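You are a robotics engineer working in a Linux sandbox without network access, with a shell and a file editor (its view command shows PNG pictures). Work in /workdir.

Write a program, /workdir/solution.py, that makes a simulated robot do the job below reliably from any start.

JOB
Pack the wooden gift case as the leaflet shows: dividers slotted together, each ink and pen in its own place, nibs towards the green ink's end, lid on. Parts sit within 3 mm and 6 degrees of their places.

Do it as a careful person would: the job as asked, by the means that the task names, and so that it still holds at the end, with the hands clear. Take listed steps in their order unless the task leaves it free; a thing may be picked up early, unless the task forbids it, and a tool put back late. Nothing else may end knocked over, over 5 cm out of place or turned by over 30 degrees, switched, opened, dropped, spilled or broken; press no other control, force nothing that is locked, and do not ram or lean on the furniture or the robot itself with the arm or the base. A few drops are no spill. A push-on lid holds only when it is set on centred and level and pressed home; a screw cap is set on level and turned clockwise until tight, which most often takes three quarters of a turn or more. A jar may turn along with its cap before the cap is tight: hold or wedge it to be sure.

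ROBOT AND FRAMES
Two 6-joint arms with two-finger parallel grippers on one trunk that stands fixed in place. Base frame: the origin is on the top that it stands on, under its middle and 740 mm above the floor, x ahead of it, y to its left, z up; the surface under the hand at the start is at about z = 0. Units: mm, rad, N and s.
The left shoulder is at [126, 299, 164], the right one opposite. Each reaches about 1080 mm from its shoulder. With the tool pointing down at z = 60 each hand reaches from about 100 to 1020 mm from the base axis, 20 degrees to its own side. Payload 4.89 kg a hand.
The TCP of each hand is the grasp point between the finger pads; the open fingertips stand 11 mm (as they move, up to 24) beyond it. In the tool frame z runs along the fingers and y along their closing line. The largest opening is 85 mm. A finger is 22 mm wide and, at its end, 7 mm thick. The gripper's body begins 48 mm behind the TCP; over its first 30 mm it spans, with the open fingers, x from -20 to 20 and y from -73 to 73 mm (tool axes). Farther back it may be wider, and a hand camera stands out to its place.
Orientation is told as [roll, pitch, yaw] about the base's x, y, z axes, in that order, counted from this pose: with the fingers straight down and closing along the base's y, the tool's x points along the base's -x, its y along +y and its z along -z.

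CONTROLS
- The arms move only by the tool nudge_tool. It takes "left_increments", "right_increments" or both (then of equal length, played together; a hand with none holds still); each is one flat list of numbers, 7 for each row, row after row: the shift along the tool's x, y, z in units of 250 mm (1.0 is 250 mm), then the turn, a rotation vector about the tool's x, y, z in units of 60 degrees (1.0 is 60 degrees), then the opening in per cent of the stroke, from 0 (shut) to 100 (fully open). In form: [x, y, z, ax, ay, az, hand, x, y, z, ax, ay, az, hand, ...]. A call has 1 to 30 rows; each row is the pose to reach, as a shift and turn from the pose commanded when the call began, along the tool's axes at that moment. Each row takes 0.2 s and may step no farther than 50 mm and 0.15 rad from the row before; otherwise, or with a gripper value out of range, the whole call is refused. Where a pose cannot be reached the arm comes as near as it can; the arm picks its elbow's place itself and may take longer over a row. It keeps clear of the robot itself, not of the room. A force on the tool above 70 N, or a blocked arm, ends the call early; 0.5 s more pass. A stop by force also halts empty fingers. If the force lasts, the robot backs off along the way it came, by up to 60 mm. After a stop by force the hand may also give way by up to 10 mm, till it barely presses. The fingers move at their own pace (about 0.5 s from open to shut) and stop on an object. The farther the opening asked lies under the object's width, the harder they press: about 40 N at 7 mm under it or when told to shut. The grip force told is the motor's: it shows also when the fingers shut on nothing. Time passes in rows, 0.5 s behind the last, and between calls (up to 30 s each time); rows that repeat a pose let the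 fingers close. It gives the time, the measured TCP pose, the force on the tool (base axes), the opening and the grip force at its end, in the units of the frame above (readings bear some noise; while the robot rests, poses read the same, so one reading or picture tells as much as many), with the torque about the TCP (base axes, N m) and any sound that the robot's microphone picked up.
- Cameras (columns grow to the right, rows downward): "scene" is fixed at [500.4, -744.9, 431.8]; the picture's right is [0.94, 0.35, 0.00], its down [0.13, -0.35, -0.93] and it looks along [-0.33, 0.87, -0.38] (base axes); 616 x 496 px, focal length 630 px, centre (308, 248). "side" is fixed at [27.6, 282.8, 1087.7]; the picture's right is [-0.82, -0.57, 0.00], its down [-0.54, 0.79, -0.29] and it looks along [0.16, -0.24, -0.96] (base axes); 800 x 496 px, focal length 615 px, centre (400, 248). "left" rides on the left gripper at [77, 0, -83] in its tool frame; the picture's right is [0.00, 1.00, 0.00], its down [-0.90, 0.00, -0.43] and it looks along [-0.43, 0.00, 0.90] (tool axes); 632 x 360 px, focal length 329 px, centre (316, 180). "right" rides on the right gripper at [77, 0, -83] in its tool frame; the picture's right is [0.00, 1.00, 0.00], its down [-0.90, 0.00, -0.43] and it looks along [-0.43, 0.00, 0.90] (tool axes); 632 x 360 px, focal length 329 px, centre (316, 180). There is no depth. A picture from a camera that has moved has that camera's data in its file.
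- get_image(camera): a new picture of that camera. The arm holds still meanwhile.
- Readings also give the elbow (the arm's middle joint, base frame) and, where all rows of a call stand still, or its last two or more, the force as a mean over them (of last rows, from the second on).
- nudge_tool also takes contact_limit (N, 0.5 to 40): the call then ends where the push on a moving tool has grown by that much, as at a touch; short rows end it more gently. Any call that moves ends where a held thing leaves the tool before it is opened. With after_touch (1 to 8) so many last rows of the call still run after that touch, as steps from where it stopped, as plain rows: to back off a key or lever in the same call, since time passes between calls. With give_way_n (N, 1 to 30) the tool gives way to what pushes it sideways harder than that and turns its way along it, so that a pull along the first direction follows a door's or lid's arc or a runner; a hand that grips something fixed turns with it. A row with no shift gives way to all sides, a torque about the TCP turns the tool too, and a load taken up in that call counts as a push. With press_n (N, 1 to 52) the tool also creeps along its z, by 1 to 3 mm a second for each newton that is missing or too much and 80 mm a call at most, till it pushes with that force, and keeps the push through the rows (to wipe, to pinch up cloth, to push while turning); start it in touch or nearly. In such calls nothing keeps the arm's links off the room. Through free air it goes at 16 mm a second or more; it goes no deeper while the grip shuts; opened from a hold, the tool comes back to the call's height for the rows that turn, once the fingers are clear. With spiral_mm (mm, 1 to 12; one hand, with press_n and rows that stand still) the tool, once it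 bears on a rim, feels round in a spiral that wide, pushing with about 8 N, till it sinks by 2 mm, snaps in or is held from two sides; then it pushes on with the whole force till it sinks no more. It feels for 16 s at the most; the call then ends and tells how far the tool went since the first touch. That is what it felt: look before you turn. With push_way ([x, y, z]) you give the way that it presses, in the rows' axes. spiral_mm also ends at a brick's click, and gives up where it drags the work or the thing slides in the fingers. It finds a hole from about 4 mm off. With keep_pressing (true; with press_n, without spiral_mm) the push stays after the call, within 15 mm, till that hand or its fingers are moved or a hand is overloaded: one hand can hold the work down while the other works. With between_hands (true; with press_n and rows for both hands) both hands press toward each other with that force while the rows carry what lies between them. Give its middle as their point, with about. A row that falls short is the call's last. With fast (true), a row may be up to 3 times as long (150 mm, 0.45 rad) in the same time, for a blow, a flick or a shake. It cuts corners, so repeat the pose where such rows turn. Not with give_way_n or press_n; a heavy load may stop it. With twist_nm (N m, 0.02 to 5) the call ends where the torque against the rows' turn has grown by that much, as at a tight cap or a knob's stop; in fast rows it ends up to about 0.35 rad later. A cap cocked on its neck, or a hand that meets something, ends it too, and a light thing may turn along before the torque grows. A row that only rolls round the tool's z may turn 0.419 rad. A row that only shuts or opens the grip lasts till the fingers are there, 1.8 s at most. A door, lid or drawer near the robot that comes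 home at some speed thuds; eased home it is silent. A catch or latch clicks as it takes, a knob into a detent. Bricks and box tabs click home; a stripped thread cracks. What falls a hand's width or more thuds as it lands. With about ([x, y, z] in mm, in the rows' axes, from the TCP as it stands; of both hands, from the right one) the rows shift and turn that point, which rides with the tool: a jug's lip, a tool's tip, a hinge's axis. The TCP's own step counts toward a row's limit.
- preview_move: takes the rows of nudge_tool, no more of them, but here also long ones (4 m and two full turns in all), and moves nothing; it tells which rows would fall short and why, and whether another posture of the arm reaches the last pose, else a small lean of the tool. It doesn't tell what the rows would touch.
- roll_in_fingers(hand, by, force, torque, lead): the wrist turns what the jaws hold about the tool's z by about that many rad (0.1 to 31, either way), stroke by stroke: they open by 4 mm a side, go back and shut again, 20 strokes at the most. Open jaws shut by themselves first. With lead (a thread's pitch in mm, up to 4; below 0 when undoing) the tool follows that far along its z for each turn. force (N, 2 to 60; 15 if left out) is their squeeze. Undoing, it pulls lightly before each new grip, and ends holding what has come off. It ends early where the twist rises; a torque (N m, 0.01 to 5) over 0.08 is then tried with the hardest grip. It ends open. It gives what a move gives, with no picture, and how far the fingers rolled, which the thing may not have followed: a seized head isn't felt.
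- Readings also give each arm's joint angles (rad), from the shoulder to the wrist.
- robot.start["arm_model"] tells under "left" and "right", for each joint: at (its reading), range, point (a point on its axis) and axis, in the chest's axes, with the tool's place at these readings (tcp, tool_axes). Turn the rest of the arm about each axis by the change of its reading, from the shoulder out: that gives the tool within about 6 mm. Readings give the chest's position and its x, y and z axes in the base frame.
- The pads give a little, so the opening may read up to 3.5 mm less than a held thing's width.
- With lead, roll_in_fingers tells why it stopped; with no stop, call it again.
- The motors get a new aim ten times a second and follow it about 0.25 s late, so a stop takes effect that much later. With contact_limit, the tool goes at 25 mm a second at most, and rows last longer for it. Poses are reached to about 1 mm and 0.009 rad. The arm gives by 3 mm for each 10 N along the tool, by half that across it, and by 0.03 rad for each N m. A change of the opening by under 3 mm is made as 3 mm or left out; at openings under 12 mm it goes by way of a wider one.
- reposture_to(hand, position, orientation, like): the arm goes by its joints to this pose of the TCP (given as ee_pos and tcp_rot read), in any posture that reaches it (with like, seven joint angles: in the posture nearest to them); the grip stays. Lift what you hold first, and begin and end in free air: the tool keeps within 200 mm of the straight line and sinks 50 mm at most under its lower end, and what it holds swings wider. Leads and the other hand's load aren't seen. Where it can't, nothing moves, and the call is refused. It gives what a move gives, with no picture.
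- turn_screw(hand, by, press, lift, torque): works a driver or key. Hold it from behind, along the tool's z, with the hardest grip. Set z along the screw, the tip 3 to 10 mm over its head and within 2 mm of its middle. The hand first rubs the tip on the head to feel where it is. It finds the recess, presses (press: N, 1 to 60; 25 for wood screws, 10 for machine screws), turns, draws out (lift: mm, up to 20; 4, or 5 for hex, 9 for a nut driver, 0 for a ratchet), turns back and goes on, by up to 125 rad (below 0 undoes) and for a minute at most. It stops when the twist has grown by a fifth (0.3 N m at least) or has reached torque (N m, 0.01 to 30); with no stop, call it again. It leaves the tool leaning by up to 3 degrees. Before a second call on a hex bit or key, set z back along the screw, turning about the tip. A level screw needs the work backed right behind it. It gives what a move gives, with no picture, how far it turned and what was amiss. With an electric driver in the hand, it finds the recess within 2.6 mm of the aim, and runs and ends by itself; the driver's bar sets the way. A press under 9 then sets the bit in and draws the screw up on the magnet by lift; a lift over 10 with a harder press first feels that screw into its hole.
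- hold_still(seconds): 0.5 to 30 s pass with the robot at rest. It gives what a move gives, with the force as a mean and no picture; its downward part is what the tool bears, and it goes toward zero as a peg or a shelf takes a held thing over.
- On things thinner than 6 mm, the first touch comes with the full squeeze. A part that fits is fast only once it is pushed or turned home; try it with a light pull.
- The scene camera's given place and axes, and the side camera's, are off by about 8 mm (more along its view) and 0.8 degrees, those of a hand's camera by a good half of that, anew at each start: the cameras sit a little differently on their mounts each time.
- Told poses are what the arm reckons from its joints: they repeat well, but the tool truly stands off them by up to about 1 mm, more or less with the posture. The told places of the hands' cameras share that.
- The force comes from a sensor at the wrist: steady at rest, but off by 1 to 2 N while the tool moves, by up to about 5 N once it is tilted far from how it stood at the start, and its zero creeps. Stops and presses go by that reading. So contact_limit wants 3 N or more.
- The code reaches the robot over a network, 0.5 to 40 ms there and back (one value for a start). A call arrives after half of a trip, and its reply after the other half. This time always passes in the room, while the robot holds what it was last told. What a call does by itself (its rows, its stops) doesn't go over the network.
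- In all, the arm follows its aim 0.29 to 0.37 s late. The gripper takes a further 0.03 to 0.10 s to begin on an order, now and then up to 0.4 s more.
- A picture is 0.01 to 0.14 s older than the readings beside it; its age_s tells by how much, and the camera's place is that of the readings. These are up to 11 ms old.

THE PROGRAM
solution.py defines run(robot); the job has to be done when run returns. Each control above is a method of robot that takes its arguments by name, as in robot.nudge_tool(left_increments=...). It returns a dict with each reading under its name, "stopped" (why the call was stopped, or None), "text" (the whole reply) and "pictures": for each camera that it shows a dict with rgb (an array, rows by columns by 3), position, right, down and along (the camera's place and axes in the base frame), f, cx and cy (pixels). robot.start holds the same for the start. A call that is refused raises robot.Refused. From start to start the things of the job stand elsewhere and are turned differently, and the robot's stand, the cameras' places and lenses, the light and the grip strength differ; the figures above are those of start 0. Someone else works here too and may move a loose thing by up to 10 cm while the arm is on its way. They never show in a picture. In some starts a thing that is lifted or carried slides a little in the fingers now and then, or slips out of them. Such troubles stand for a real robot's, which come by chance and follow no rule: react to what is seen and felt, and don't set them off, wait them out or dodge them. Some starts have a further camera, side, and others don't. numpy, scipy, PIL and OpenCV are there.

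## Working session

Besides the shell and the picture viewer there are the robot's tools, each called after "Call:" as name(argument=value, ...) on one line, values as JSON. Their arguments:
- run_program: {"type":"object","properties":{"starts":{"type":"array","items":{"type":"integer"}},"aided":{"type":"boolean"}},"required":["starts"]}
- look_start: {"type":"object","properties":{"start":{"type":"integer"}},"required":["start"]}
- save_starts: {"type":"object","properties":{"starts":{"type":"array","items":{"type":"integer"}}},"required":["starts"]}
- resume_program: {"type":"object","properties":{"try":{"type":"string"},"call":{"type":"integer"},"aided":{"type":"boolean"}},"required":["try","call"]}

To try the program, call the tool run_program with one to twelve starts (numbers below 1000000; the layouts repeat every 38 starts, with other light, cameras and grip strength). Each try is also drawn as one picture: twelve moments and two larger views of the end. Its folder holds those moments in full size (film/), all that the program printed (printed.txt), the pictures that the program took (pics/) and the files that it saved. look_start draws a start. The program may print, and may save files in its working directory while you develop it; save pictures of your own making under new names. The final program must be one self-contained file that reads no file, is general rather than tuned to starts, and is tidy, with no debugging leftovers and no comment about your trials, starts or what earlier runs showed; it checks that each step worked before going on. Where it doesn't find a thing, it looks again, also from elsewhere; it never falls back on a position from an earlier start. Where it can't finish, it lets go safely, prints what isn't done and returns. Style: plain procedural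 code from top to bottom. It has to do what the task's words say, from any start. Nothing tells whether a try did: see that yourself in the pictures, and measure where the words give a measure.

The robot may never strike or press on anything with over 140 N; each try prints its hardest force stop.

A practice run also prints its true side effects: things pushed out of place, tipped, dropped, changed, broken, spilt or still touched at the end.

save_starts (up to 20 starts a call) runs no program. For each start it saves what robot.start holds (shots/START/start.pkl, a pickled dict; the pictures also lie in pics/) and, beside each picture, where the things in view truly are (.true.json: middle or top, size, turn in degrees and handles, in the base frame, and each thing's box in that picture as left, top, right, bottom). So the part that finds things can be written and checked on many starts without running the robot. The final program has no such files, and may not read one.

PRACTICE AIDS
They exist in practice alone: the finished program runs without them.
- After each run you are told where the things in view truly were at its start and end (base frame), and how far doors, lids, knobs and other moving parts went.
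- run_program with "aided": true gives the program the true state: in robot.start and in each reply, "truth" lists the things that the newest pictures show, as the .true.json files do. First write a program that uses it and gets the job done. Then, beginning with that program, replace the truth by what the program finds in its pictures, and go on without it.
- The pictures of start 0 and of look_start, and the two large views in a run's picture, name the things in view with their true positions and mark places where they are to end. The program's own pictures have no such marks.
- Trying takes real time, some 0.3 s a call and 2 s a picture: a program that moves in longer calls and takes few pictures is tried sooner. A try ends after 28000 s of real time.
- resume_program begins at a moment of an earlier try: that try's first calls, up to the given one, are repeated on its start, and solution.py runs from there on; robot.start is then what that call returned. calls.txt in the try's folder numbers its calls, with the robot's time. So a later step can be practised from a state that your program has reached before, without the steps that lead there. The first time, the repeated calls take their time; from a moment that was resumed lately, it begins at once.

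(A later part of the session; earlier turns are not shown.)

Call:
run_program(starts=[165,166,167,168,169,170,171,172,173,174,175,176])

```text
start 165: the program ran to its end; ended at 868 s after 589 calls; force stops 0; side effects: none; picture: runs/065_start165/film.png
truly, at the start (base frame, mm): wooden gift case middle [324.0, 19.0, 18.0], turned 89.0 degrees; long divider middle [365.0, 300.0, 19.0], turned -90.0 degrees; long divider middle [405.0, 300.0, 19.0], turned -90.0 degrees; notched divider middle [245.0, 300.0, 19.0], turned -90.0 degrees; notched divider middle [285.0, 300.0, 19.0], turned -90.0 degrees; notched divider middle [325.0, 300.0, 19.0], turned -90.0 degrees; small red ink bottle middle [161.0, -205.0, 26.0], turned -11.0 degrees; small orange ink bottle middle [245.0, -181.0, 26.0], turned -114.0 degrees; small yellow ink bottle middle [309.0, -355.0, 26.0], turned 60.0 degrees; small green ink bottle middle [198.0, -291.0, 26.0], turned 8.0 degrees; small teal ink bottle middle [581.0, -219.0, 26.0], turned 60.0 degrees; small blue ink bottle middle [113.0, -265.0, 26.0], turned 175.0 degrees; small purple ink bottle middle [482.0, -103.0, 26.0], turned 90.0 degrees; small pink ink bottle middle [433.0, -164.0, 26.0], turned -160.0 degrees; blue gift pen middle [468.0, 340.0, 23.0], turned -90.0 degrees; red gift pen middle [511.0, 337.0, 23.0], turned -87.0 degrees
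truly, at the end (base frame, mm): wooden gift case middle [316.0, 36.0, 18.0], turned 88.0 degrees; long divider middle [347.0, 35.0, 20.0], turned 88.0 degrees; long divider middle [283.0, 37.0, 20.0], turned 88.0 degrees; notched divider middle [313.0, -8.0, 20.0], turned 178.0 degrees; notched divider middle [317.0, 80.0, 20.0], turned -2.0 degrees; notched divider middle [315.0, 36.0, 20.0], turned 178.0 degrees; small red ink bottle middle [259.0, -27.0, 31.0], turned -3.0 degrees; small orange ink bottle middle [261.0, 17.0, 31.0], turned -107.0 degrees; small yellow ink bottle middle [263.0, 60.0, 31.0], turned 128.0 degrees; small green ink bottle middle [263.0, 105.0, 31.0], turned -164.0 degrees; small teal ink bottle middle [367.0, -31.0, 31.0], turned 68.0 degrees; small blue ink bottle middle [368.0, 13.0, 31.0], turned -37.0 degrees; small purple ink bottle middle [370.0, 57.0, 31.0], turned 118.0 degrees; small pink ink bottle middle [372.0, 101.0, 31.0], turned -133.0 degrees; blue gift pen middle [302.0, 36.0, 30.0], turned 94.0 degrees; red gift pen middle [327.0, 35.0, 30.0], turned 70.0 degrees
The case is packed and closed.

start 166: the program ran to its end; ended at 827 s after 569 calls; force stops 0; side effects: none; picture: runs/065_start166/film.png
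truly, at the start (base frame, mm): wooden gift case middle [351.0, 171.0, 18.0], turned -69.0 degrees; long divider middle [365.0, 400.0, 19.0], turned -90.0 degrees; long divider middle [405.0, 400.0, 19.0], turned -90.0 degrees; notched divider middle [245.0, 400.0, 19.0], turned -90.0 degrees; notched divider middle [285.0, 400.0, 19.0], turned -90.0 degrees; notched divider middle [325.0, 400.0, 19.0], turned -90.0 degrees; small red ink bottle middle [305.0, -122.0, 26.0], turned -47.0 degrees; small orange ink bottle middle [385.0, -33.0, 26.0], turned 4.0 degrees; small yellow ink bottle middle [179.0, -9.0, 26.0], turned -77.0 degrees; small green ink bottle middle [256.0, -42.0, 26.0], turned -93.0 degrees; small teal ink bottle middle [298.0, -264.0, 26.0], turned 128.0 degrees; small blue ink bottle middle [80.0, -145.0, 26.0], turned 119.0 degrees; small purple ink bottle middle [281.0, -338.0, 26.0], turned 61.0 degrees; small pink ink bottle middle [194.0, 218.0, 26.0], turned -37.0 degrees; blue gift pen middle [468.0, 440.0, 23.0], turned -90.0 degrees; red gift pen middle [512.0, 440.0, 23.0], turned -90.0 degrees
truly, at the end (base frame, mm): wooden gift case middle [350.0, 169.0, 18.0], turned -68.0 degrees; long divider middle [379.0, 181.0, 20.0], turned 112.0 degrees; long divider middle [320.0, 158.0, 20.0], turned 112.0 degrees; notched divider middle [365.0, 128.0, 20.0], turned -158.0 degrees; notched divider middle [333.0, 210.0, 20.0], turned 22.0 degrees; notched divider middle [349.0, 170.0, 20.0], turned -158.0 degrees; small red ink bottle middle [323.0, 88.0, 31.0], turned -16.0 degrees; small orange ink bottle middle [308.0, 129.0, 31.0], turned 16.0 degrees; small yellow ink bottle middle [292.0, 169.0, 31.0], turned -45.0 degrees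; small green ink bottle middle [274.0, 210.0, 31.0], turned -42.0 degrees; small teal ink bottle middle [424.0, 127.0, 31.0], turned 179.0 degrees; small blue ink bottle middle [407.0, 169.0, 31.0], turned 110.0 degrees; small purple ink bottle middle [393.0, 209.0, 31.0], turned 88.0 degrees; small pink ink bottle middle [374.0, 250.0, 31.0], turned 14.0 degrees; blue gift pen middle [337.0, 164.0, 30.0], turned 113.0 degrees; red gift pen middle [361.0, 173.0, 30.0], turned 111.0 degrees
lid: it slipped out of the fingers
The case is packed and closed.

start 167: the program ran to its end; ended at 834 s after 531 calls; force stops 0; side effects: none; picture: runs/065_start167/film.png
truly, at the start (base frame, mm): wooden gift case middle [199.0, 75.0, 18.0], turned -57.0 degrees; long divider middle [365.0, 300.0, 19.0], turned -90.0 degrees; long divider middle [405.0, 300.0, 19.0], turned -90.0 degrees; notched divider middle [245.0, 300.0, 19.0], turned -90.0 degrees; notched divider middle [285.0, 300.0, 19.0], turned -90.0 degrees; notched divider middle [325.0, 300.0, 19.0], turned -90.0 degrees; small red ink bottle middle [357.0, -262.0, 26.0], turned 53.0 degrees; small orange ink bottle middle [498.0, -400.0, 26.0], turned 113.0 degrees; small yellow ink bottle middle [487.0, -27.0, 26.0], turned 174.0 degrees; small green ink bottle middle [428.0, 31.0, 26.0], turned -83.0 degrees; small teal ink bottle middle [275.0, -127.0, 26.0], turned -39.0 degrees; small blue ink bottle middle [143.0, -260.0, 26.0], turned 158.0 degrees; small purple ink bottle middle [223.0, -297.0, 26.0], turned 25.0 degrees; small pink ink bottle middle [493.0, 47.0, 26.0], turned 73.0 degrees; blue gift pen middle [469.0, 359.0, 23.0], turned -88.0 degrees; red gift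 pen middle [512.0, 340.0, 23.0], turned -90.0 degrees
truly, at the end (base frame, mm): wooden gift case middle [201.0, 80.0, 18.0], turned -55.0 degrees; long divider middle [228.0, 99.0, 20.0], turned 125.0 degrees; long divider middle [175.0, 61.0, 20.0], turned 125.0 degrees; notched divider middle [227.0, 44.0, 20.0], turned 35.0 degrees; notched divider middle [176.0, 116.0, 20.0], turned 35.0 degrees; notched divider middle [201.0, 80.0, 20.0], turned -145.0 degrees; small red ink bottle middle [195.0, -5.0, 31.0], turned 98.0 degrees; small orange ink bottle middle [171.0, 31.0, 31.0], turned -163.0 degrees; small yellow ink bottle middle [145.0, 67.0, 31.0], turned -125.0 degrees; small green ink bottle middle [119.0, 102.0, 31.0], turned -38.0 degrees; small teal ink bottle middle [284.0, 57.0, 31.0], turned -34.0 degrees; small blue ink bottle middle [258.0, 93.0, 31.0], turned -17.0 degrees; small purple ink bottle middle [234.0, 129.0, 31.0], turned -130.0 degrees; small pink ink bottle middle [207.0, 165.0, 31.0], turned 98.0 degrees; blue gift pen middle [192.0, 72.0, 30.0], turned 126.0 degrees; red gift pen middle [211.0, 86.0, 30.0], turned 109.0 degrees
notched divider 1: it slipped out of the fingers
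The case is packed and closed.

start 168: the program ran to its end; ended at 699 s after 496 calls; force stops 0; side effects: none; picture: runs/065_start168/film.png
truly, at the start (base frame, mm): wooden gift case middle [381.0, 31.0, 18.0], turned -178.0 degrees; long divider middle [365.0, 300.0, 19.0], turned -90.0 degrees; long divider middle [405.0, 300.0, 19.0], turned -90.0 degrees; notched divider middle [245.0, 300.0, 19.0], turned -90.0 degrees; notched divider middle [285.0, 300.0, 19.0], turned -90.0 degrees; notched divider middle [325.0, 300.0, 19.0], turned -90.0 degrees; small red ink bottle middle [222.0, -378.0, 26.0], turned -30.0 degrees; small orange ink bottle middle [309.0, -460.0, 26.0], turned -20.0 degrees; small yellow ink bottle middle [110.0, 81.0, 26.0], turned -165.0 degrees; small green ink bottle middle [179.0, 61.0, 26.0], turned -142.0 degrees; small teal ink bottle middle [233.0, -221.0, 26.0], turned -57.0 degrees; small blue ink bottle middle [194.0, -33.0, 26.0], turned 151.0 degrees; small purple ink bottle middle [185.0, -127.0, 26.0], turned 49.0 degrees; small pink ink bottle middle [250.0, -140.0, 26.0], turned 10.0 degrees; blue gift pen middle [468.0, 340.0, 23.0], turned -90.0 degrees; red gift pen middle [512.0, 340.0, 23.0], turned -90.0 degrees
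truly, at the end (base frame, mm): wooden gift case middle [373.0, 34.0, 18.0], turned -178.0 degrees; long divider middle [374.0, 2.0, 20.0], turned -178.0 degrees; long divider middle [372.0, 66.0, 20.0], turned -178.0 degrees; notched divider middle [329.0, 33.0, 20.0], turned 92.0 degrees; notched divider middle [417.0, 36.0, 20.0], turned -88.0 degrees; notched divider middle [373.0, 34.0, 20.0], turned 92.0 degrees; small red ink bottle middle [304.0, 85.0, 31.0], turned 172.0 degrees; small orange ink bottle middle [348.0, 87.0, 31.0], turned 62.0 degrees; small yellow ink bottle middle [391.0, 88.0, 31.0], turned 17.0 degrees; small green ink bottle middle [436.0, 91.0, 31.0], turned -160.0 degrees; small teal ink bottle middle [309.0, -22.0, 31.0], turned -34.0 degrees; small blue ink bottle middle [352.0, -20.0, 31.0], turned 133.0 degrees; small purple ink bottle middle [396.0, -19.0, 31.0], turned 51.0 degrees; small pink ink bottle middle [439.0, -17.0, 31.0], turned 12.0 degrees; blue gift pen middle [371.0, 46.0, 30.0], turned -1.0 degrees; red gift pen middle [372.0, 22.0, 30.0], turned 8.0 degrees
The case is packed and closed.

start 169: the program ran to its end; ended at 854 s after 585 calls; force stops 0; side effects: none; picture: runs/065_start169/film.png
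truly, at the start (base frame, mm): wooden gift case middle [396.0, 45.0, 18.0], turned -140.0 degrees; long divider middle [365.0, 300.0, 19.0], turned -90.0 degrees; long divider middle [405.0, 300.0, 19.0], turned -90.0 degrees; notched divider middle [245.0, 300.0, 19.0], turned -90.0 degrees; notched divider middle [285.0, 300.0, 19.0], turned -90.0 degrees; notched divider middle [325.0, 300.0, 19.0], turned -90.0 degrees; small red ink bottle middle [282.0, -268.0, 26.0], turned -35.0 degrees; small orange ink bottle middle [82.0, -58.0, 26.0], turned 153.0 degrees; small yellow ink bottle middle [281.0, -450.0, 26.0], turned -47.0 degrees; small green ink bottle middle [369.0, -401.0, 26.0], turned 4.0 degrees; small teal ink bottle middle [46.0, -265.0, 26.0], turned 69.0 degrees; small blue ink bottle middle [183.0, -265.0, 26.0], turned -140.0 degrees; small purple ink bottle middle [207.0, -133.0, 26.0], turned -56.0 degrees; small pink ink bottle middle [396.0, -117.0, 26.0], turned 170.0 degrees; blue gift pen middle [467.0, 366.0, 23.0], turned 88.0 degrees; red gift pen middle [512.0, 362.0, 23.0], turned 63.0 degrees
truly, at the end (base frame, mm): wooden gift case middle [395.0, 40.0, 18.0], turned -140.0 degrees; long divider middle [416.0, 16.0, 20.0], turned -140.0 degrees; long divider middle [374.0, 65.0, 20.0], turned -140.0 degrees; notched divider middle [362.0, 12.0, 20.0], turned 130.0 degrees; notched divider middle [429.0, 69.0, 20.0], turned -50.0 degrees; notched divider middle [395.0, 40.0, 20.0], turned 130.0 degrees; small red ink bottle middle [310.0, 38.0, 31.0], turned 5.0 degrees; small orange ink bottle middle [345.0, 68.0, 31.0], turned 73.0 degrees; small yellow ink bottle middle [377.0, 95.0, 31.0], turned 137.0 degrees; small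 green ink bottle middle [410.0, 123.0, 31.0], turned 64.0 degrees; small teal ink bottle middle [380.0, -45.0, 31.0], turned -175.0 degrees; small blue ink bottle middle [414.0, -17.0, 31.0], turned 20.0 degrees; small purple ink bottle middle [447.0, 12.0, 31.0], turned -56.0 degrees; small pink ink bottle middle [480.0, 40.0, 31.0], turned -171.0 degrees; blue gift pen middle [387.0, 49.0, 30.0], turned 41.0 degrees; red gift pen middle [403.0, 29.0, 30.0], turned 41.0 degrees
teal ink: it is not where it was seen before
teal ink: it slipped out of the fingers
The case is packed and closed.

start 170: the program ran to its end; ended at 1145 s after 742 calls; force stops 0; side effects: none; picture: runs/065_start170/film.png
truly, at the start (base frame, mm): wooden gift case middle [187.0, 112.0, 18.0], turned 42.0 degrees; long divider middle [365.0, 350.0, 19.0], turned -90.0 degrees; long divider middle [405.0, 350.0, 19.0], turned -90.0 degrees; notched divider middle [245.0, 350.0, 19.0], turned -90.0 degrees; notched divider middle [285.0, 350.0, 19.0], turned -90.0 degrees; notched divider middle [325.0, 350.0, 19.0], turned -90.0 degrees; small red ink bottle middle [488.0, 76.0, 26.0], turned 92.0 degrees; small orange ink bottle middle [137.0, -322.0, 26.0], turned -105.0 degrees; small yellow ink bottle middle [189.0, -198.0, 26.0], turned 2.0 degrees; small green ink bottle middle [361.0, -346.0, 26.0], turned 76.0 degrees; small teal ink bottle middle [224.0, -51.0, 26.0], turned -102.0 degrees; small blue ink bottle middle [110.0, -143.0, 26.0], turned 178.0 degrees; small purple ink bottle middle [358.0, -39.0, 26.0], turned 64.0 degrees; small pink ink bottle middle [256.0, -292.0, 26.0], turned 64.0 degrees; blue gift pen middle [468.0, 390.0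, 23.0], turned -90.0 degrees; red gift pen middle [512.0, 390.0, 23.0], turned -90.0 degrees
truly, at the end (base frame, mm): wooden gift case middle [183.0, 109.0, 18.0], turned 42.0 degrees; long divider middle [204.0, 86.0, 20.0], turned -138.0 degrees; long divider middle [161.0, 133.0, 20.0], turned 42.0 degrees; notched divider middle [150.0, 80.0, 20.0], turned -48.0 degrees; notched divider middle [216.0, 139.0, 20.0], turned -48.0 degrees; notched divider middle [183.0, 110.0, 20.0], turned 132.0 degrees; small red ink bottle middle [97.0, 104.0, 31.0], turned 33.0 degrees; small orange ink bottle middle [129.0, 133.0, 31.0], turned 141.0 degrees; small yellow ink bottle middle [163.0, 164.0, 31.0], turned 44.0 degrees; small green ink bottle middle [195.0, 193.0, 31.0], turned 159.0 degrees; small teal ink bottle middle [170.0, 25.0, 31.0], turned -79.0 degrees; small blue ink bottle middle [203.0, 54.0, 31.0], turned -180.0 degrees; small purple ink bottle middle [235.0, 84.0, 31.0], turned 87.0 degrees; small pink ink bottle middle [268.0, 114.0, 31.0], turned 106.0 degrees; blue gift pen middle [174.0, 118.0, 30.0], turned 43.0 degrees; red gift pen middle [190.0, 100.0, 30.0], turned 41.0 degrees
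orange ink: it does not go down into its place
orange ink: it does not go down into its place
orange ink: it does not go down into its place
orange ink: it does not go down into its place
orange ink: it does not go down into its place
orange ink: it is not where it was seen before
The case is packed and closed.

start 171: the program ran to its end; ended at 755 s after 518 calls; force stops 0; side effects: none; picture: runs/065_start171/film.png
truly, at the start (base frame, mm): wooden gift case middle [373.0, 97.0, 18.0], turned -1.0 degrees; long divider middle [365.0, 350.0, 19.0], turned -90.0 degrees; long divider middle [405.0, 350.0, 19.0], turned -90.0 degrees; notched divider middle [245.0, 350.0, 19.0], turned -90.0 degrees; notched divider middle [285.0, 350.0, 19.0], turned -90.0 degrees; notched divider middle [325.0, 350.0, 19.0], turned -90.0 degrees; small red ink bottle middle [178.0, 148.0, 26.0], turned 71.0 degrees; small orange ink bottle middle [80.0, -230.0, 26.0], turned 129.0 degrees; small yellow ink bottle middle [107.0, 48.0, 26.0], turned 166.0 degrees; small green ink bottle middle [369.0, -98.0, 26.0], turned 101.0 degrees; small teal ink bottle middle [295.0, -159.0, 26.0], turned -163.0 degrees; small blue ink bottle middle [228.0, -346.0, 26.0], turned -116.0 degrees; small purple ink bottle middle [442.0, -84.0, 26.0], turned -50.0 degrees; small pink ink bottle middle [251.0, -28.0, 26.0], turned 162.0 degrees; blue gift pen middle [468.0, 390.0, 23.0], turned -90.0 degrees; red gift pen middle [512.0, 390.0, 23.0], turned -90.0 degrees
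truly, at the end (base frame, mm): wooden gift case middle [367.0, 106.0, 18.0], turned -1.0 degrees; long divider middle [366.0, 74.0, 20.0], turned 179.0 degrees; long divider middle [367.0, 138.0, 20.0], turned 179.0 degrees; notched divider middle [323.0, 107.0, 20.0], turned -91.0 degrees; notched divider middle [411.0, 105.0, 20.0], turned 89.0 degrees; notched divider middle [366.0, 106.0, 20.0], turned 89.0 degrees; small red ink bottle middle [302.0, 162.0, 31.0], turned 90.0 degrees; small orange ink bottle middle [346.0, 160.0, 31.0], turned -172.0 degrees; small yellow ink bottle middle [389.0, 160.0, 31.0], turned -75.0 degrees; small green ink bottle middle [434.0, 159.0, 31.0], turned 120.0 degrees; small teal ink bottle middle [299.0, 54.0, 31.0], turned -124.0 degrees; small blue ink bottle middle [342.0, 52.0, 31.0], turned 83.0 degrees; small purple ink bottle middle [388.0, 52.0, 31.0], turned -31.0 degrees; small pink ink bottle middle [431.0, 51.0, 31.0], turned 160.0 degrees; blue gift pen middle [366.0, 119.0, 30.0], turned 1.0 degrees; red gift pen middle [366.0, 93.0, 30.0], turned 4.0 degrees
The case is packed and closed.

start 172: the program ran to its end; ended at 806 s after 531 calls; force stops 0; side effects: none; picture: runs/065_start172/film.png
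truly, at the start (base frame, mm): wooden gift case middle [164.0, 150.0, 18.0], turned 113.0 degrees; long divider middle [365.0, 400.0, 19.0], turned -90.0 degrees; long divider middle [405.0, 400.0, 19.0], turned -90.0 degrees; notched divider middle [245.0, 400.0, 19.0], turned -90.0 degrees; notched divider middle [285.0, 400.0, 19.0], turned -90.0 degrees; notched divider middle [325.0, 400.0, 19.0], turned -90.0 degrees; small red ink bottle middle [332.0, 33.0, 26.0], turned 51.0 degrees; small orange ink bottle middle [257.0, -145.0, 26.0], turned -17.0 degrees; small yellow ink bottle middle [259.0, -308.0, 26.0], turned -65.0 degrees; small green ink bottle middle [112.0, -23.0, 26.0], turned -167.0 degrees; small teal ink bottle middle [181.0, -225.0, 26.0], turned 46.0 degrees; small blue ink bottle middle [308.0, -246.0, 26.0], turned -98.0 degrees; small purple ink bottle middle [384.0, 198.0, 26.0], turned -125.0 degrees; small pink ink bottle middle [107.0, -120.0, 26.0], turned 179.0 degrees; blue gift pen middle [468.0, 440.0, 23.0], turned -90.0 degrees; red gift pen middle [512.0, 440.0, 23.0], turned -90.0 degrees
truly, at the end (base frame, mm): wooden gift case middle [162.0, 156.0, 18.0], turned 113.0 degrees; long divider middle [191.0, 169.0, 20.0], turned 113.0 degrees; long divider middle [132.0, 144.0, 20.0], turned 113.0 degrees; notched divider middle [179.0, 116.0, 20.0], turned 23.0 degrees; notched divider middle [144.0, 197.0, 20.0], turned -157.0 degrees; notched divider middle [162.0, 156.0, 20.0], turned -157.0 degrees; small red ink bottle middle [138.0, 74.0, 31.0], turned -16.0 degrees; small orange ink bottle middle [121.0, 115.0, 31.0], turned 36.0 degrees; small yellow ink bottle middle [103.0, 155.0, 31.0], turned 48.0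 degrees; small green ink bottle middle [86.0, 195.0, 31.0], turned 146.0 degrees; small teal ink bottle middle [237.0, 116.0, 31.0], turned 179.0 degrees; small blue ink bottle middle [220.0, 157.0, 31.0], turned -45.0 degrees; small purple ink bottle middle [204.0, 198.0, 31.0], turned -132.0 degrees; small pink ink bottle middle [186.0, 238.0, 31.0], turned -148.0 degrees; blue gift pen middle [150.0, 151.0, 30.0], turned 112.0 degrees; red gift pen middle [173.0, 160.0, 30.0], turned 119.0 degrees
The case is packed and closed.

start 173: the program ran to its end; ended at 882 s after 587 calls; force stops 0; side effects: none; picture: runs/065_start173/film.png
truly, at the start (base frame, mm): wooden gift case middle [283.0, 152.0, 18.0], turned 85.0 degrees; long divider middle [365.0, 400.0, 19.0], turned -90.0 degrees; long divider middle [405.0, 400.0, 19.0], turned -90.0 degrees; notched divider middle [245.0, 400.0, 19.0], turned -90.0 degrees; notched divider middle [285.0, 400.0, 19.0], turned -90.0 degrees; notched divider middle [325.0, 400.0, 19.0], turned -90.0 degrees; small red ink bottle middle [392.0, -311.0, 26.0], turned -3.0 degrees; small orange ink bottle middle [98.0, -90.0, 26.0], turned -151.0 degrees; small yellow ink bottle middle [462.0, 146.0, 26.0], turned -155.0 degrees; small green ink bottle middle [183.0, 9.0, 26.0], turned -173.0 degrees; small teal ink bottle middle [441.0, 54.0, 26.0], turned 56.0 degrees; small blue ink bottle middle [215.0, -178.0, 26.0], turned 22.0 degrees; small purple ink bottle middle [246.0, -284.0, 26.0], turned 45.0 degrees; small pink ink bottle middle [210.0, -103.0, 26.0], turned -65.0 degrees; blue gift pen middle [468.0, 440.0, 23.0], turned -90.0 degrees; red gift pen middle [512.0, 412.0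, 24.0], turned -95.0 degrees
truly, at the end (base frame, mm): wooden gift case middle [283.0, 161.0, 18.0], turned 84.0 degrees; long divider middle [314.0, 158.0, 20.0], turned 84.0 degrees; long divider middle [251.0, 165.0, 20.0], turned 84.0 degrees; notched divider middle [278.0, 117.0, 20.0], turned 174.0 degrees; notched divider middle [288.0, 205.0, 20.0], turned 174.0 degrees; notched divider middle [282.0, 161.0, 20.0], turned 174.0 degrees; small red ink bottle middle [222.0, 102.0, 31.0], turned 60.0 degrees; small orange ink bottle middle [226.0, 145.0, 31.0], turned 173.0 degrees; small yellow ink bottle middle [231.0, 189.0, 31.0], turned -131.0 degrees; small green ink bottle middle [237.0, 232.0, 31.0], turned -129.0 degrees; small teal ink bottle middle [330.0, 90.0, 31.0], turned 40.0 degrees; small blue ink bottle middle [335.0, 134.0, 31.0], turned 43.0 degrees; small purple ink bottle middle [339.0, 178.0, 31.0], turned 69.0 degrees; small pink ink bottle middle [344.0, 221.0, 31.0], turned -38.0 degrees; blue gift pen middle [271.0, 162.0, 30.0], turned 78.0 degrees; red gift pen middle [296.0, 159.0, 30.0], turned 88.0 degrees
The case is packed and closed.

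start 174: the program ran to its end; ended at 701 s after 501 calls; force stops 0; side effects: none; picture: runs/065_start174/film.png
truly, at the start (base frame, mm): wooden gift case middle [253.0, 32.0, 18.0], turned 26.0 degrees; long divider middle [365.0, 300.0, 19.0], turned -90.0 degrees; long divider middle [405.0, 300.0, 19.0], turned -90.0 degrees; notched divider middle [245.0, 300.0, 19.0], turned -90.0 degrees; notched divider middle [285.0, 300.0, 19.0], turned -90.0 degrees; notched divider middle [325.0, 300.0, 19.0], turned -90.0 degrees; small red ink bottle middle [429.0, -28.0, 26.0], turned -100.0 degrees; small orange ink bottle middle [303.0, -389.0, 26.0], turned 139.0 degrees; small yellow ink bottle middle [237.0, -138.0, 26.0], turned -24.0 degrees; small green ink bottle middle [212.0, -270.0, 26.0], turned 85.0 degrees; small teal ink bottle middle [295.0, -216.0, 26.0], turned 100.0 degrees; small blue ink bottle middle [105.0, -249.0, 26.0], turned -34.0 degrees; small purple ink bottle middle [110.0, -155.0, 26.0], turned 152.0 degrees; small pink ink bottle middle [429.0, 64.0, 26.0], turned 111.0 degrees; blue gift pen middle [468.0, 340.0, 23.0], turned -90.0 degrees; red gift pen middle [512.0, 340.0, 23.0], turned -90.0 degrees
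truly, at the end (base frame, mm): wooden gift case middle [250.0, 31.0, 18.0], turned 26.0 degrees; long divider middle [264.0, 3.0, 20.0], turned -154.0 degrees; long divider middle [236.0, 60.0, 20.0], turned -154.0 degrees; notched divider middle [210.0, 12.0, 20.0], turned 116.0 degrees; notched divider middle [290.0, 50.0, 20.0], turned -64.0 degrees; notched divider middle [250.0, 32.0, 20.0], turned 116.0 degrees; small red ink bottle middle [167.0, 50.0, 31.0], turned -94.0 degrees; small orange ink bottle middle [207.0, 69.0, 31.0], turned -155.0 degrees; small yellow ink bottle middle [246.0, 88.0, 31.0], turned -18.0 degrees; small green ink bottle middle [286.0, 108.0, 31.0], turned 71.0 degrees; small teal ink bottle middle [215.0, -47.0, 31.0], turned 125.0 degrees; small blue ink bottle middle [254.0, -27.0, 31.0], turned -88.0 degrees; small purple ink bottle middle [293.0, -8.0, 31.0], turned 157.0 degrees; small pink ink bottle middle [333.0, 11.0, 31.0], turned 117.0 degrees; blue gift pen middle [244.0, 41.0, 30.0], turned 26.0 degrees; red gift pen middle [254.0, 21.0, 30.0], turned 10.0 degrees
The case is packed and closed.

start 175: the program ran to its end; ended at 732 s after 529 calls; force stops 0; side effects: none; picture: runs/065_start175/film.png
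truly, at the start (base frame, mm): wooden gift case middle [379.0, -82.0, 18.0], turned -98.0 degrees; long divider middle [365.0, 200.0, 19.0], turned -90.0 degrees; long divider middle [405.0, 200.0, 19.0], turned -90.0 degrees; notched divider middle [245.0, 200.0, 19.0], turned -90.0 degrees; notched divider middle [285.0, 200.0, 19.0], turned -90.0 degrees; notched divider middle [325.0, 200.0, 19.0], turned -90.0 degrees; small red ink bottle middle [275.0, -433.0, 26.0], turned 130.0 degrees; small orange ink bottle middle [169.0, -304.0, 26.0], turned -172.0 degrees; small yellow ink bottle middle [225.0, 15.0, 26.0], turned -136.0 degrees; small green ink bottle middle [201.0, -228.0, 26.0], turned -55.0 degrees; small teal ink bottle middle [245.0, -526.0, 26.0], turned 2.0 degrees; small blue ink bottle middle [281.0, -301.0, 26.0], turned -48.0 degrees; small purple ink bottle middle [145.0, -41.0, 26.0], turned -124.0 degrees; small pink ink bottle middle [167.0, -136.0, 26.0], turned -12.0 degrees; blue gift pen middle [470.0, 237.0, 23.0], turned -91.0 degrees; red gift pen middle [512.0, 240.0, 23.0], turned -90.0 degrees
truly, at the end (base frame, mm): wooden gift case middle [371.0, -76.0, 18.0], turned -98.0 degrees; long divider middle [402.0, -80.0, 20.0], turned -98.0 degrees; long divider middle [339.0, -71.0, 20.0], turned -98.0 degrees; notched divider middle [364.0, -120.0, 20.0], turned -8.0 degrees; notched divider middle [376.0, -32.0, 20.0], turned -8.0 degrees; notched divider middle [370.0, -76.0, 20.0], turned -8.0 degrees; small orange ink bottle middle [314.0, -91.0, 31.0], turned 150.0 degrees; small yellow ink bottle middle [320.0, -48.0, 31.0], turned -153.0 degrees; small green ink bottle middle [326.0, -3.0, 31.0], turned 8.0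 degrees; small blue ink bottle middle [421.0, -104.0, 31.0], turned -26.0 degrees; small purple ink bottle middle [425.0, -62.0, 31.0], turned 119.0 degrees; small pink ink bottle middle [433.0, -18.0, 31.0], turned -9.0 degrees; blue gift pen middle [357.0, -75.0, 30.0], turned 80.0 degrees; red gift pen middle [382.0, -78.0, 30.0], turned 81.0 degrees; window lid middle [370.0, -75.0, 56.0], turned 82.0 degrees
The case is packed and closed.

start 176: the program ran to its end; ended at 841 s after 557 calls; force stops 0; side effects: none; picture: runs/065_start176/film.png
truly, at the start (base frame, mm): wooden gift case middle [366.0, -42.0, 18.0], turned 94.0 degrees; long divider middle [365.0, 300.0, 19.0], turned -90.0 degrees; long divider middle [405.0, 300.0, 19.0], turned -90.0 degrees; notched divider middle [245.0, 300.0, 19.0], turned -90.0 degrees; notched divider middle [285.0, 300.0, 19.0], turned -90.0 degrees; notched divider middle [325.0, 300.0, 19.0], turned -90.0 degrees; small red ink bottle middle [260.0, -266.0, 26.0], turned 178.0 degrees; small orange ink bottle middle [353.0, -270.0, 26.0], turned -102.0 degrees; small yellow ink bottle middle [518.0, -55.0, 26.0], turned -76.0 degrees; small green ink bottle middle [66.0, -213.0, 26.0], turned 45.0 degrees; small teal ink bottle middle [157.0, -48.0, 26.0], turned -28.0 degrees; small blue ink bottle middle [179.0, -422.0, 26.0], turned -91.0 degrees; small purple ink bottle middle [185.0, 82.0, 26.0], turned 105.0 degrees; small pink ink bottle middle [227.0, -122.0, 26.0], turned -118.0 degrees; blue gift pen middle [468.0, 340.0, 23.0], turned -90.0 degrees; red gift pen middle [512.0, 340.0, 23.0], turned -90.0 degrees
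truly, at the end (base frame, mm): wooden gift case middle [363.0, -36.0, 18.0], turned 95.0 degrees; long divider middle [394.0, -34.0, 20.0], turned 94.0 degrees; long divider middle [331.0, -38.0, 20.0], turned 95.0 degrees; notched divider middle [366.0, -80.0, 20.0], turned -175.0 degrees; notched divider middle [359.0, 8.0, 20.0], turned 5.0 degrees; notched divider middle [362.0, -36.0, 20.0], turned -176.0 degrees; small red ink bottle middle [315.0, -106.0, 31.0], turned -147.0 degrees; small orange ink bottle middle [311.0, -62.0, 31.0], turned -67.0 degrees; small yellow ink bottle middle [307.0, -18.0, 31.0], turned -62.0 degrees; small green ink bottle middle [304.0, 26.0, 31.0], turned 151.0 degrees; small teal ink bottle middle [421.0, -98.0, 31.0], turned -14.0 degrees; small blue ink bottle middle [418.0, -54.0, 31.0], turned 123.0 degrees; small purple ink bottle middle [414.0, -10.0, 31.0], turned 80.0 degrees; small pink ink bottle middle [411.0, 34.0, 31.0], turned -123.0 degrees; blue gift pen middle [350.0, -38.0, 30.0], turned 104.0 degrees; red gift pen middle [374.0, -35.0, 30.0], turned 104.0 degrees
green ink: it slipped out of the fingers
The case is packed and closed.
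```

```bash
cd /workdir && cmp solution.py /tmp/solution_065.py && echo same; cat tools/meas.py; echo ------; cat /tmp/v2.py; echo ------; cat /tmp/v5.py; ls runs/065_start165 | head -20
```

```text
same
import sys,numpy as np
# line: start | case x y yaw | longs x y yaw;... | notched | inks (8, '-' if unlisted) | pens x y yaw | lid
def R(a): a=np.radians(a); return np.array([[np.cos(a),-np.sin(a)],[np.sin(a),np.cos(a)]])
for l in sys.stdin:
    if not l.strip(): continue
    p=l.split('|'); g=lambda s:[None if t.strip()=='-' else np.array(t.split(),float) for t in s.split(';') if t.strip()]
    c=g(p[1])[0]; L,N,I,P=map(g,p[2:6]); lid=g(p[6]) if len(p)>6 else []
    seats=np.array([[(-66,-22,22,66)[k%4],54 if k<4 else -54] for k in range(8)])
    yaw=min((c[2],c[2]+180),key=lambda y:np.linalg.norm((I[3][:2]-c[:2])@R(y)-seats[3]))
    loc=lambda q:(q[:2]-c[:2])@R(yaw); w=lambda a,per=180:abs((a+per/2)%per-per/2)
    dl=max(min(np.linalg.norm(loc(q)-[0,y]) for y in(32,-32)) for q in L); dn=max(min(np.linalg.norm(loc(q)-[x,0]) for x in(0,44,-44)) for q in N)
    da=max([w(q[2]-yaw) for q in L]+[w(q[2]-yaw-90) for q in N])
    di=max(np.linalg.norm(loc(q)-s) for q,s in zip(I,seats) if q is not None)
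    dp=[np.linalg.norm(loc(q)-[0,y]) for q,y in zip(P,(12.5,-12.5))]
    print(p[0],f'dividers {max(dl,dn):.1f}mm {da:.0f}deg  inks {di:.1f}  pens {dp[0]:.1f} {dp[1]:.1f}',[loc(q).round(1).tolist() for q in P],'told yaw off',[round(w(q[2]-yaw,360)) for q in P],*(f'lid {np.linalg.norm(loc(q)):.1f}mm {w(q[2]-yaw):.0f}deg' for q in lid))
------
import glob,os,sys,cv2,numpy as np
ims=[]
for d in sorted(glob.glob(f'/workdir/runs/{sys.argv[1]}_start*'),key=lambda d:int(d.split('start')[1])):
    F=sorted((f for f in glob.glob(d+'/pics/*.png')),key=lambda f:int(os.path.basename(f).split('_')[0]))
    im=cv2.imread(F[-3])[:330,150:480]; im=cv2.resize(im,None,fx=1.45,fy=1.45,interpolation=cv2.INTER_CUBIC)
    cv2.putText(im,d.split('_')[-1],(4,18),0,.6,(0,255,255),2); ims.append(im)
while len(ims)%4: ims.append(ims[0]*0)
cv2.imwrite('/workdir/view/v2.png',np.vstack([np.hstack(ims[i:i+4]) for i in range(0,len(ims),4)]))
------
import glob,os,sys,cv2,numpy as np
ims=[]
for d in sorted(glob.glob(f'/workdir/runs/{sys.argv[1]}_start*'),key=lambda d:int(d.split('start')[1])):
    film=cv2.imread(d+'/film.png')[600:1000,:640].astype(int)
    m=(film[...,0]>200)&(film[...,2]>200)&(film[...,1]<70)
    ys,xs=np.nonzero(m)
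    cx,cy=(int((xs.min()+xs.max())/2),int((ys.min()+ys.max())/2)) if len(xs) else (350,200)
    F=sorted(glob.glob(d+'/film/*.png'))
    im=cv2.imread(F[-1]); im=np.pad(im,((60,60),(80,80),(0,0)))[cy+10:cy+110,cx+10:cx+150]
    im=cv2.resize(im,None,fx=3.5,fy=3.5,interpolation=cv2.INTER_CUBIC)
    cv2.putText(im,d.split('_')[-1],(4,18),0,.6,(0,255,255),2); ims.append(im)
while len(ims)%4: ims.append(ims[0]*0)
cv2.imwrite('/workdir/view/v5.png',np.vstack([np.hstack(ims[i:i+4]) for i in range(0,len(ims),4)]))
calls.txt
film
film.png
pics
printed.txt
solution.py
```

```bash
cd /workdir && python3 tools/meas.py <<'E'
165|316 36 88|347 35 88;283 37 88|313 -8 178;317 80 -2;315 36 178|259 -27 0;261 17 0;263 60 0;263 105 0;367 -31 0;368 13 0;370 57 0;372 101 0|302 36 94;327 35 70
166|350 169 -68|379 181 112;320 158 112|365 128 -158;333 210 22;349 170 -158|323 88 0;308 129 0;292 169 0;274 210 0;424 127 0;407 169 0;393 209 0;374 250 0|337 164 113;361 173 111
167|201 80 -55|228 99 125;175 61 125|227 44 35;176 116 35;201 80 -145|195 -5 0;171 31 0;145 67 0;119 102 0;284 57 0;258 93 0;234 129 0;207 165 0|192 72 126;211 86 109
168|373 34 -178|374 2 -178;372 66 -178|329 33 92;417 36 -88;373 34 92|304 85 0;348 87 0;391 88 0;436 91 0;309 -22 0;352 -20 0;396 -19 0;439 -17 0|371 46 -1;372 22 8
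169|395 40 -140|416 16 -140;374 65 -140|362 12 130;429 69 -50;395 40 130|310 38 0;345 68 0;377 95 0;410 123 0;380 -45 0;414 -17 0;447 12 0;480 40 0|387 49 41;403 29 41
170|183 109 42|204 86 -138;161 133 42|150 80 -48;216 139 -48;183 110 132|97 104 0;129 133 0;163 164 0;195 193 0;170 25 0;203 54 0;235 84 0;268 114 0|174 118 43;190 100 41
171|367 106 -1|366 74 179;367 138 179|323 107 -91;411 105 89;366 106 89|302 162 0;346 160 0;389 160 0;434 159 0;299 54 0;342 52 0;388 52 0;431 51 0|366 119 1;366 93 4
172|162 156 113|191 169 113;132 144 113|179 116 23;144 197 -157;162 156 -157|138 74 0;121 115 0;103 155 0;86 195 0;237 116 0;220 157 0;204 198 0;186 238 0|150 151 112;173 160 119
173|283 161 84|314 158 84;251 165 84|278 117 174;288 205 174;282 161 174|222 102 0;226 145 0;231 189 0;237 232 0;330 90 0;335 134 0;339 178 0;344 221 0|271 162 78;296 159 88
174|250 31 26|264 3 -154;236 60 -154|210 12 116;290 50 -64;250 32 116|167 50 0;207 69 0;246 88 0;286 108 0;215 -47 0;254 -27 0;293 -8 0;333 11 0|244 41 26;254 21 10
175|371 -76 -98|402 -80 -98;339 -71 -98|364 -120 -8;376 -32 -8;370 -76 -8|-;314 -91 0;320 -48 0;326 -3 0;-;421 -104 0;425 -62 0;433 -18 0|357 -75 80;382 -78 81|370 -75 82
176|363 -36 95|394 -34 94;331 -38 95|366 -80 -175;359 8 5;362 -36 -176|315 -106 0;311 -62 0;307 -18 0;304 26 0;421 -98 0;418 -54 0;414 -10 0;411 34 0|350 -38 104;374 -35 104
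E
python3 /tmp/v2.py 065; python3 /tmp/v5.py 065
```

```text
165 dividers 1.5mm 0deg  inks 1.8  pens 1.6 1.6 [[-0.5, 14.0], [-0.6, -11.0]] told yaw off [6, 18]
166 dividers 1.5mm 0deg  inks 1.7  pens 1.4 0.9 [[0.2, 13.9], [-0.4, -11.7]] told yaw off [1, 1]
167 dividers 1.0mm 0deg  inks 1.6  pens 1.5 1.2 [[-1.4, 12.0], [-0.8, -11.6]] told yaw off [1, 16]
168 dividers 0.5mm 0deg  inks 2.2  pens 1.6 1.5 [[-1.6, 12.1], [-1.4, -12.0]] told yaw off [3, 6]
169 dividers 0.8mm 0deg  inks 1.9  pens 0.6 1.4 [[-0.3, 12.0], [-0.9, -13.6]] told yaw off [1, 1]
170 dividers 1.0mm 0deg  inks 2.1  pens 0.7 1.4 [[-0.7, 12.7], [-0.8, -11.4]] told yaw off [1, 1]
171 dividers 1.0mm 0deg  inks 2.1  pens 1.3 0.9 [[-1.2, 13.0], [-0.8, -13.0]] told yaw off [2, 5]
172 dividers 0.9mm 0deg  inks 1.1  pens 0.5 1.0 [[0.1, 13.0], [-0.6, -11.7]] told yaw off [1, 6]
173 dividers 1.0mm 0deg  inks 1.1  pens 0.5 0.9 [[-0.3, 12.0], [-0.6, -13.1]] told yaw off [6, 4]
174 dividers 1.0mm 0deg  inks 1.2  pens 1.3 1.9 [[-1.0, 11.6], [-0.8, -10.7]] told yaw off [0, 16]
175 dividers 1.2mm 0deg  inks 2.6  pens 1.8 1.4 [[-1.0, 14.0], [-0.4, -11.2]] told yaw off [2, 1] lid 1.4mm 0deg
176 dividers 1.2mm 1deg  inks 1.8  pens 1.1 1.5 [[-0.9, 13.1], [0.0, -11.0]] told yaw off [9, 9]
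```

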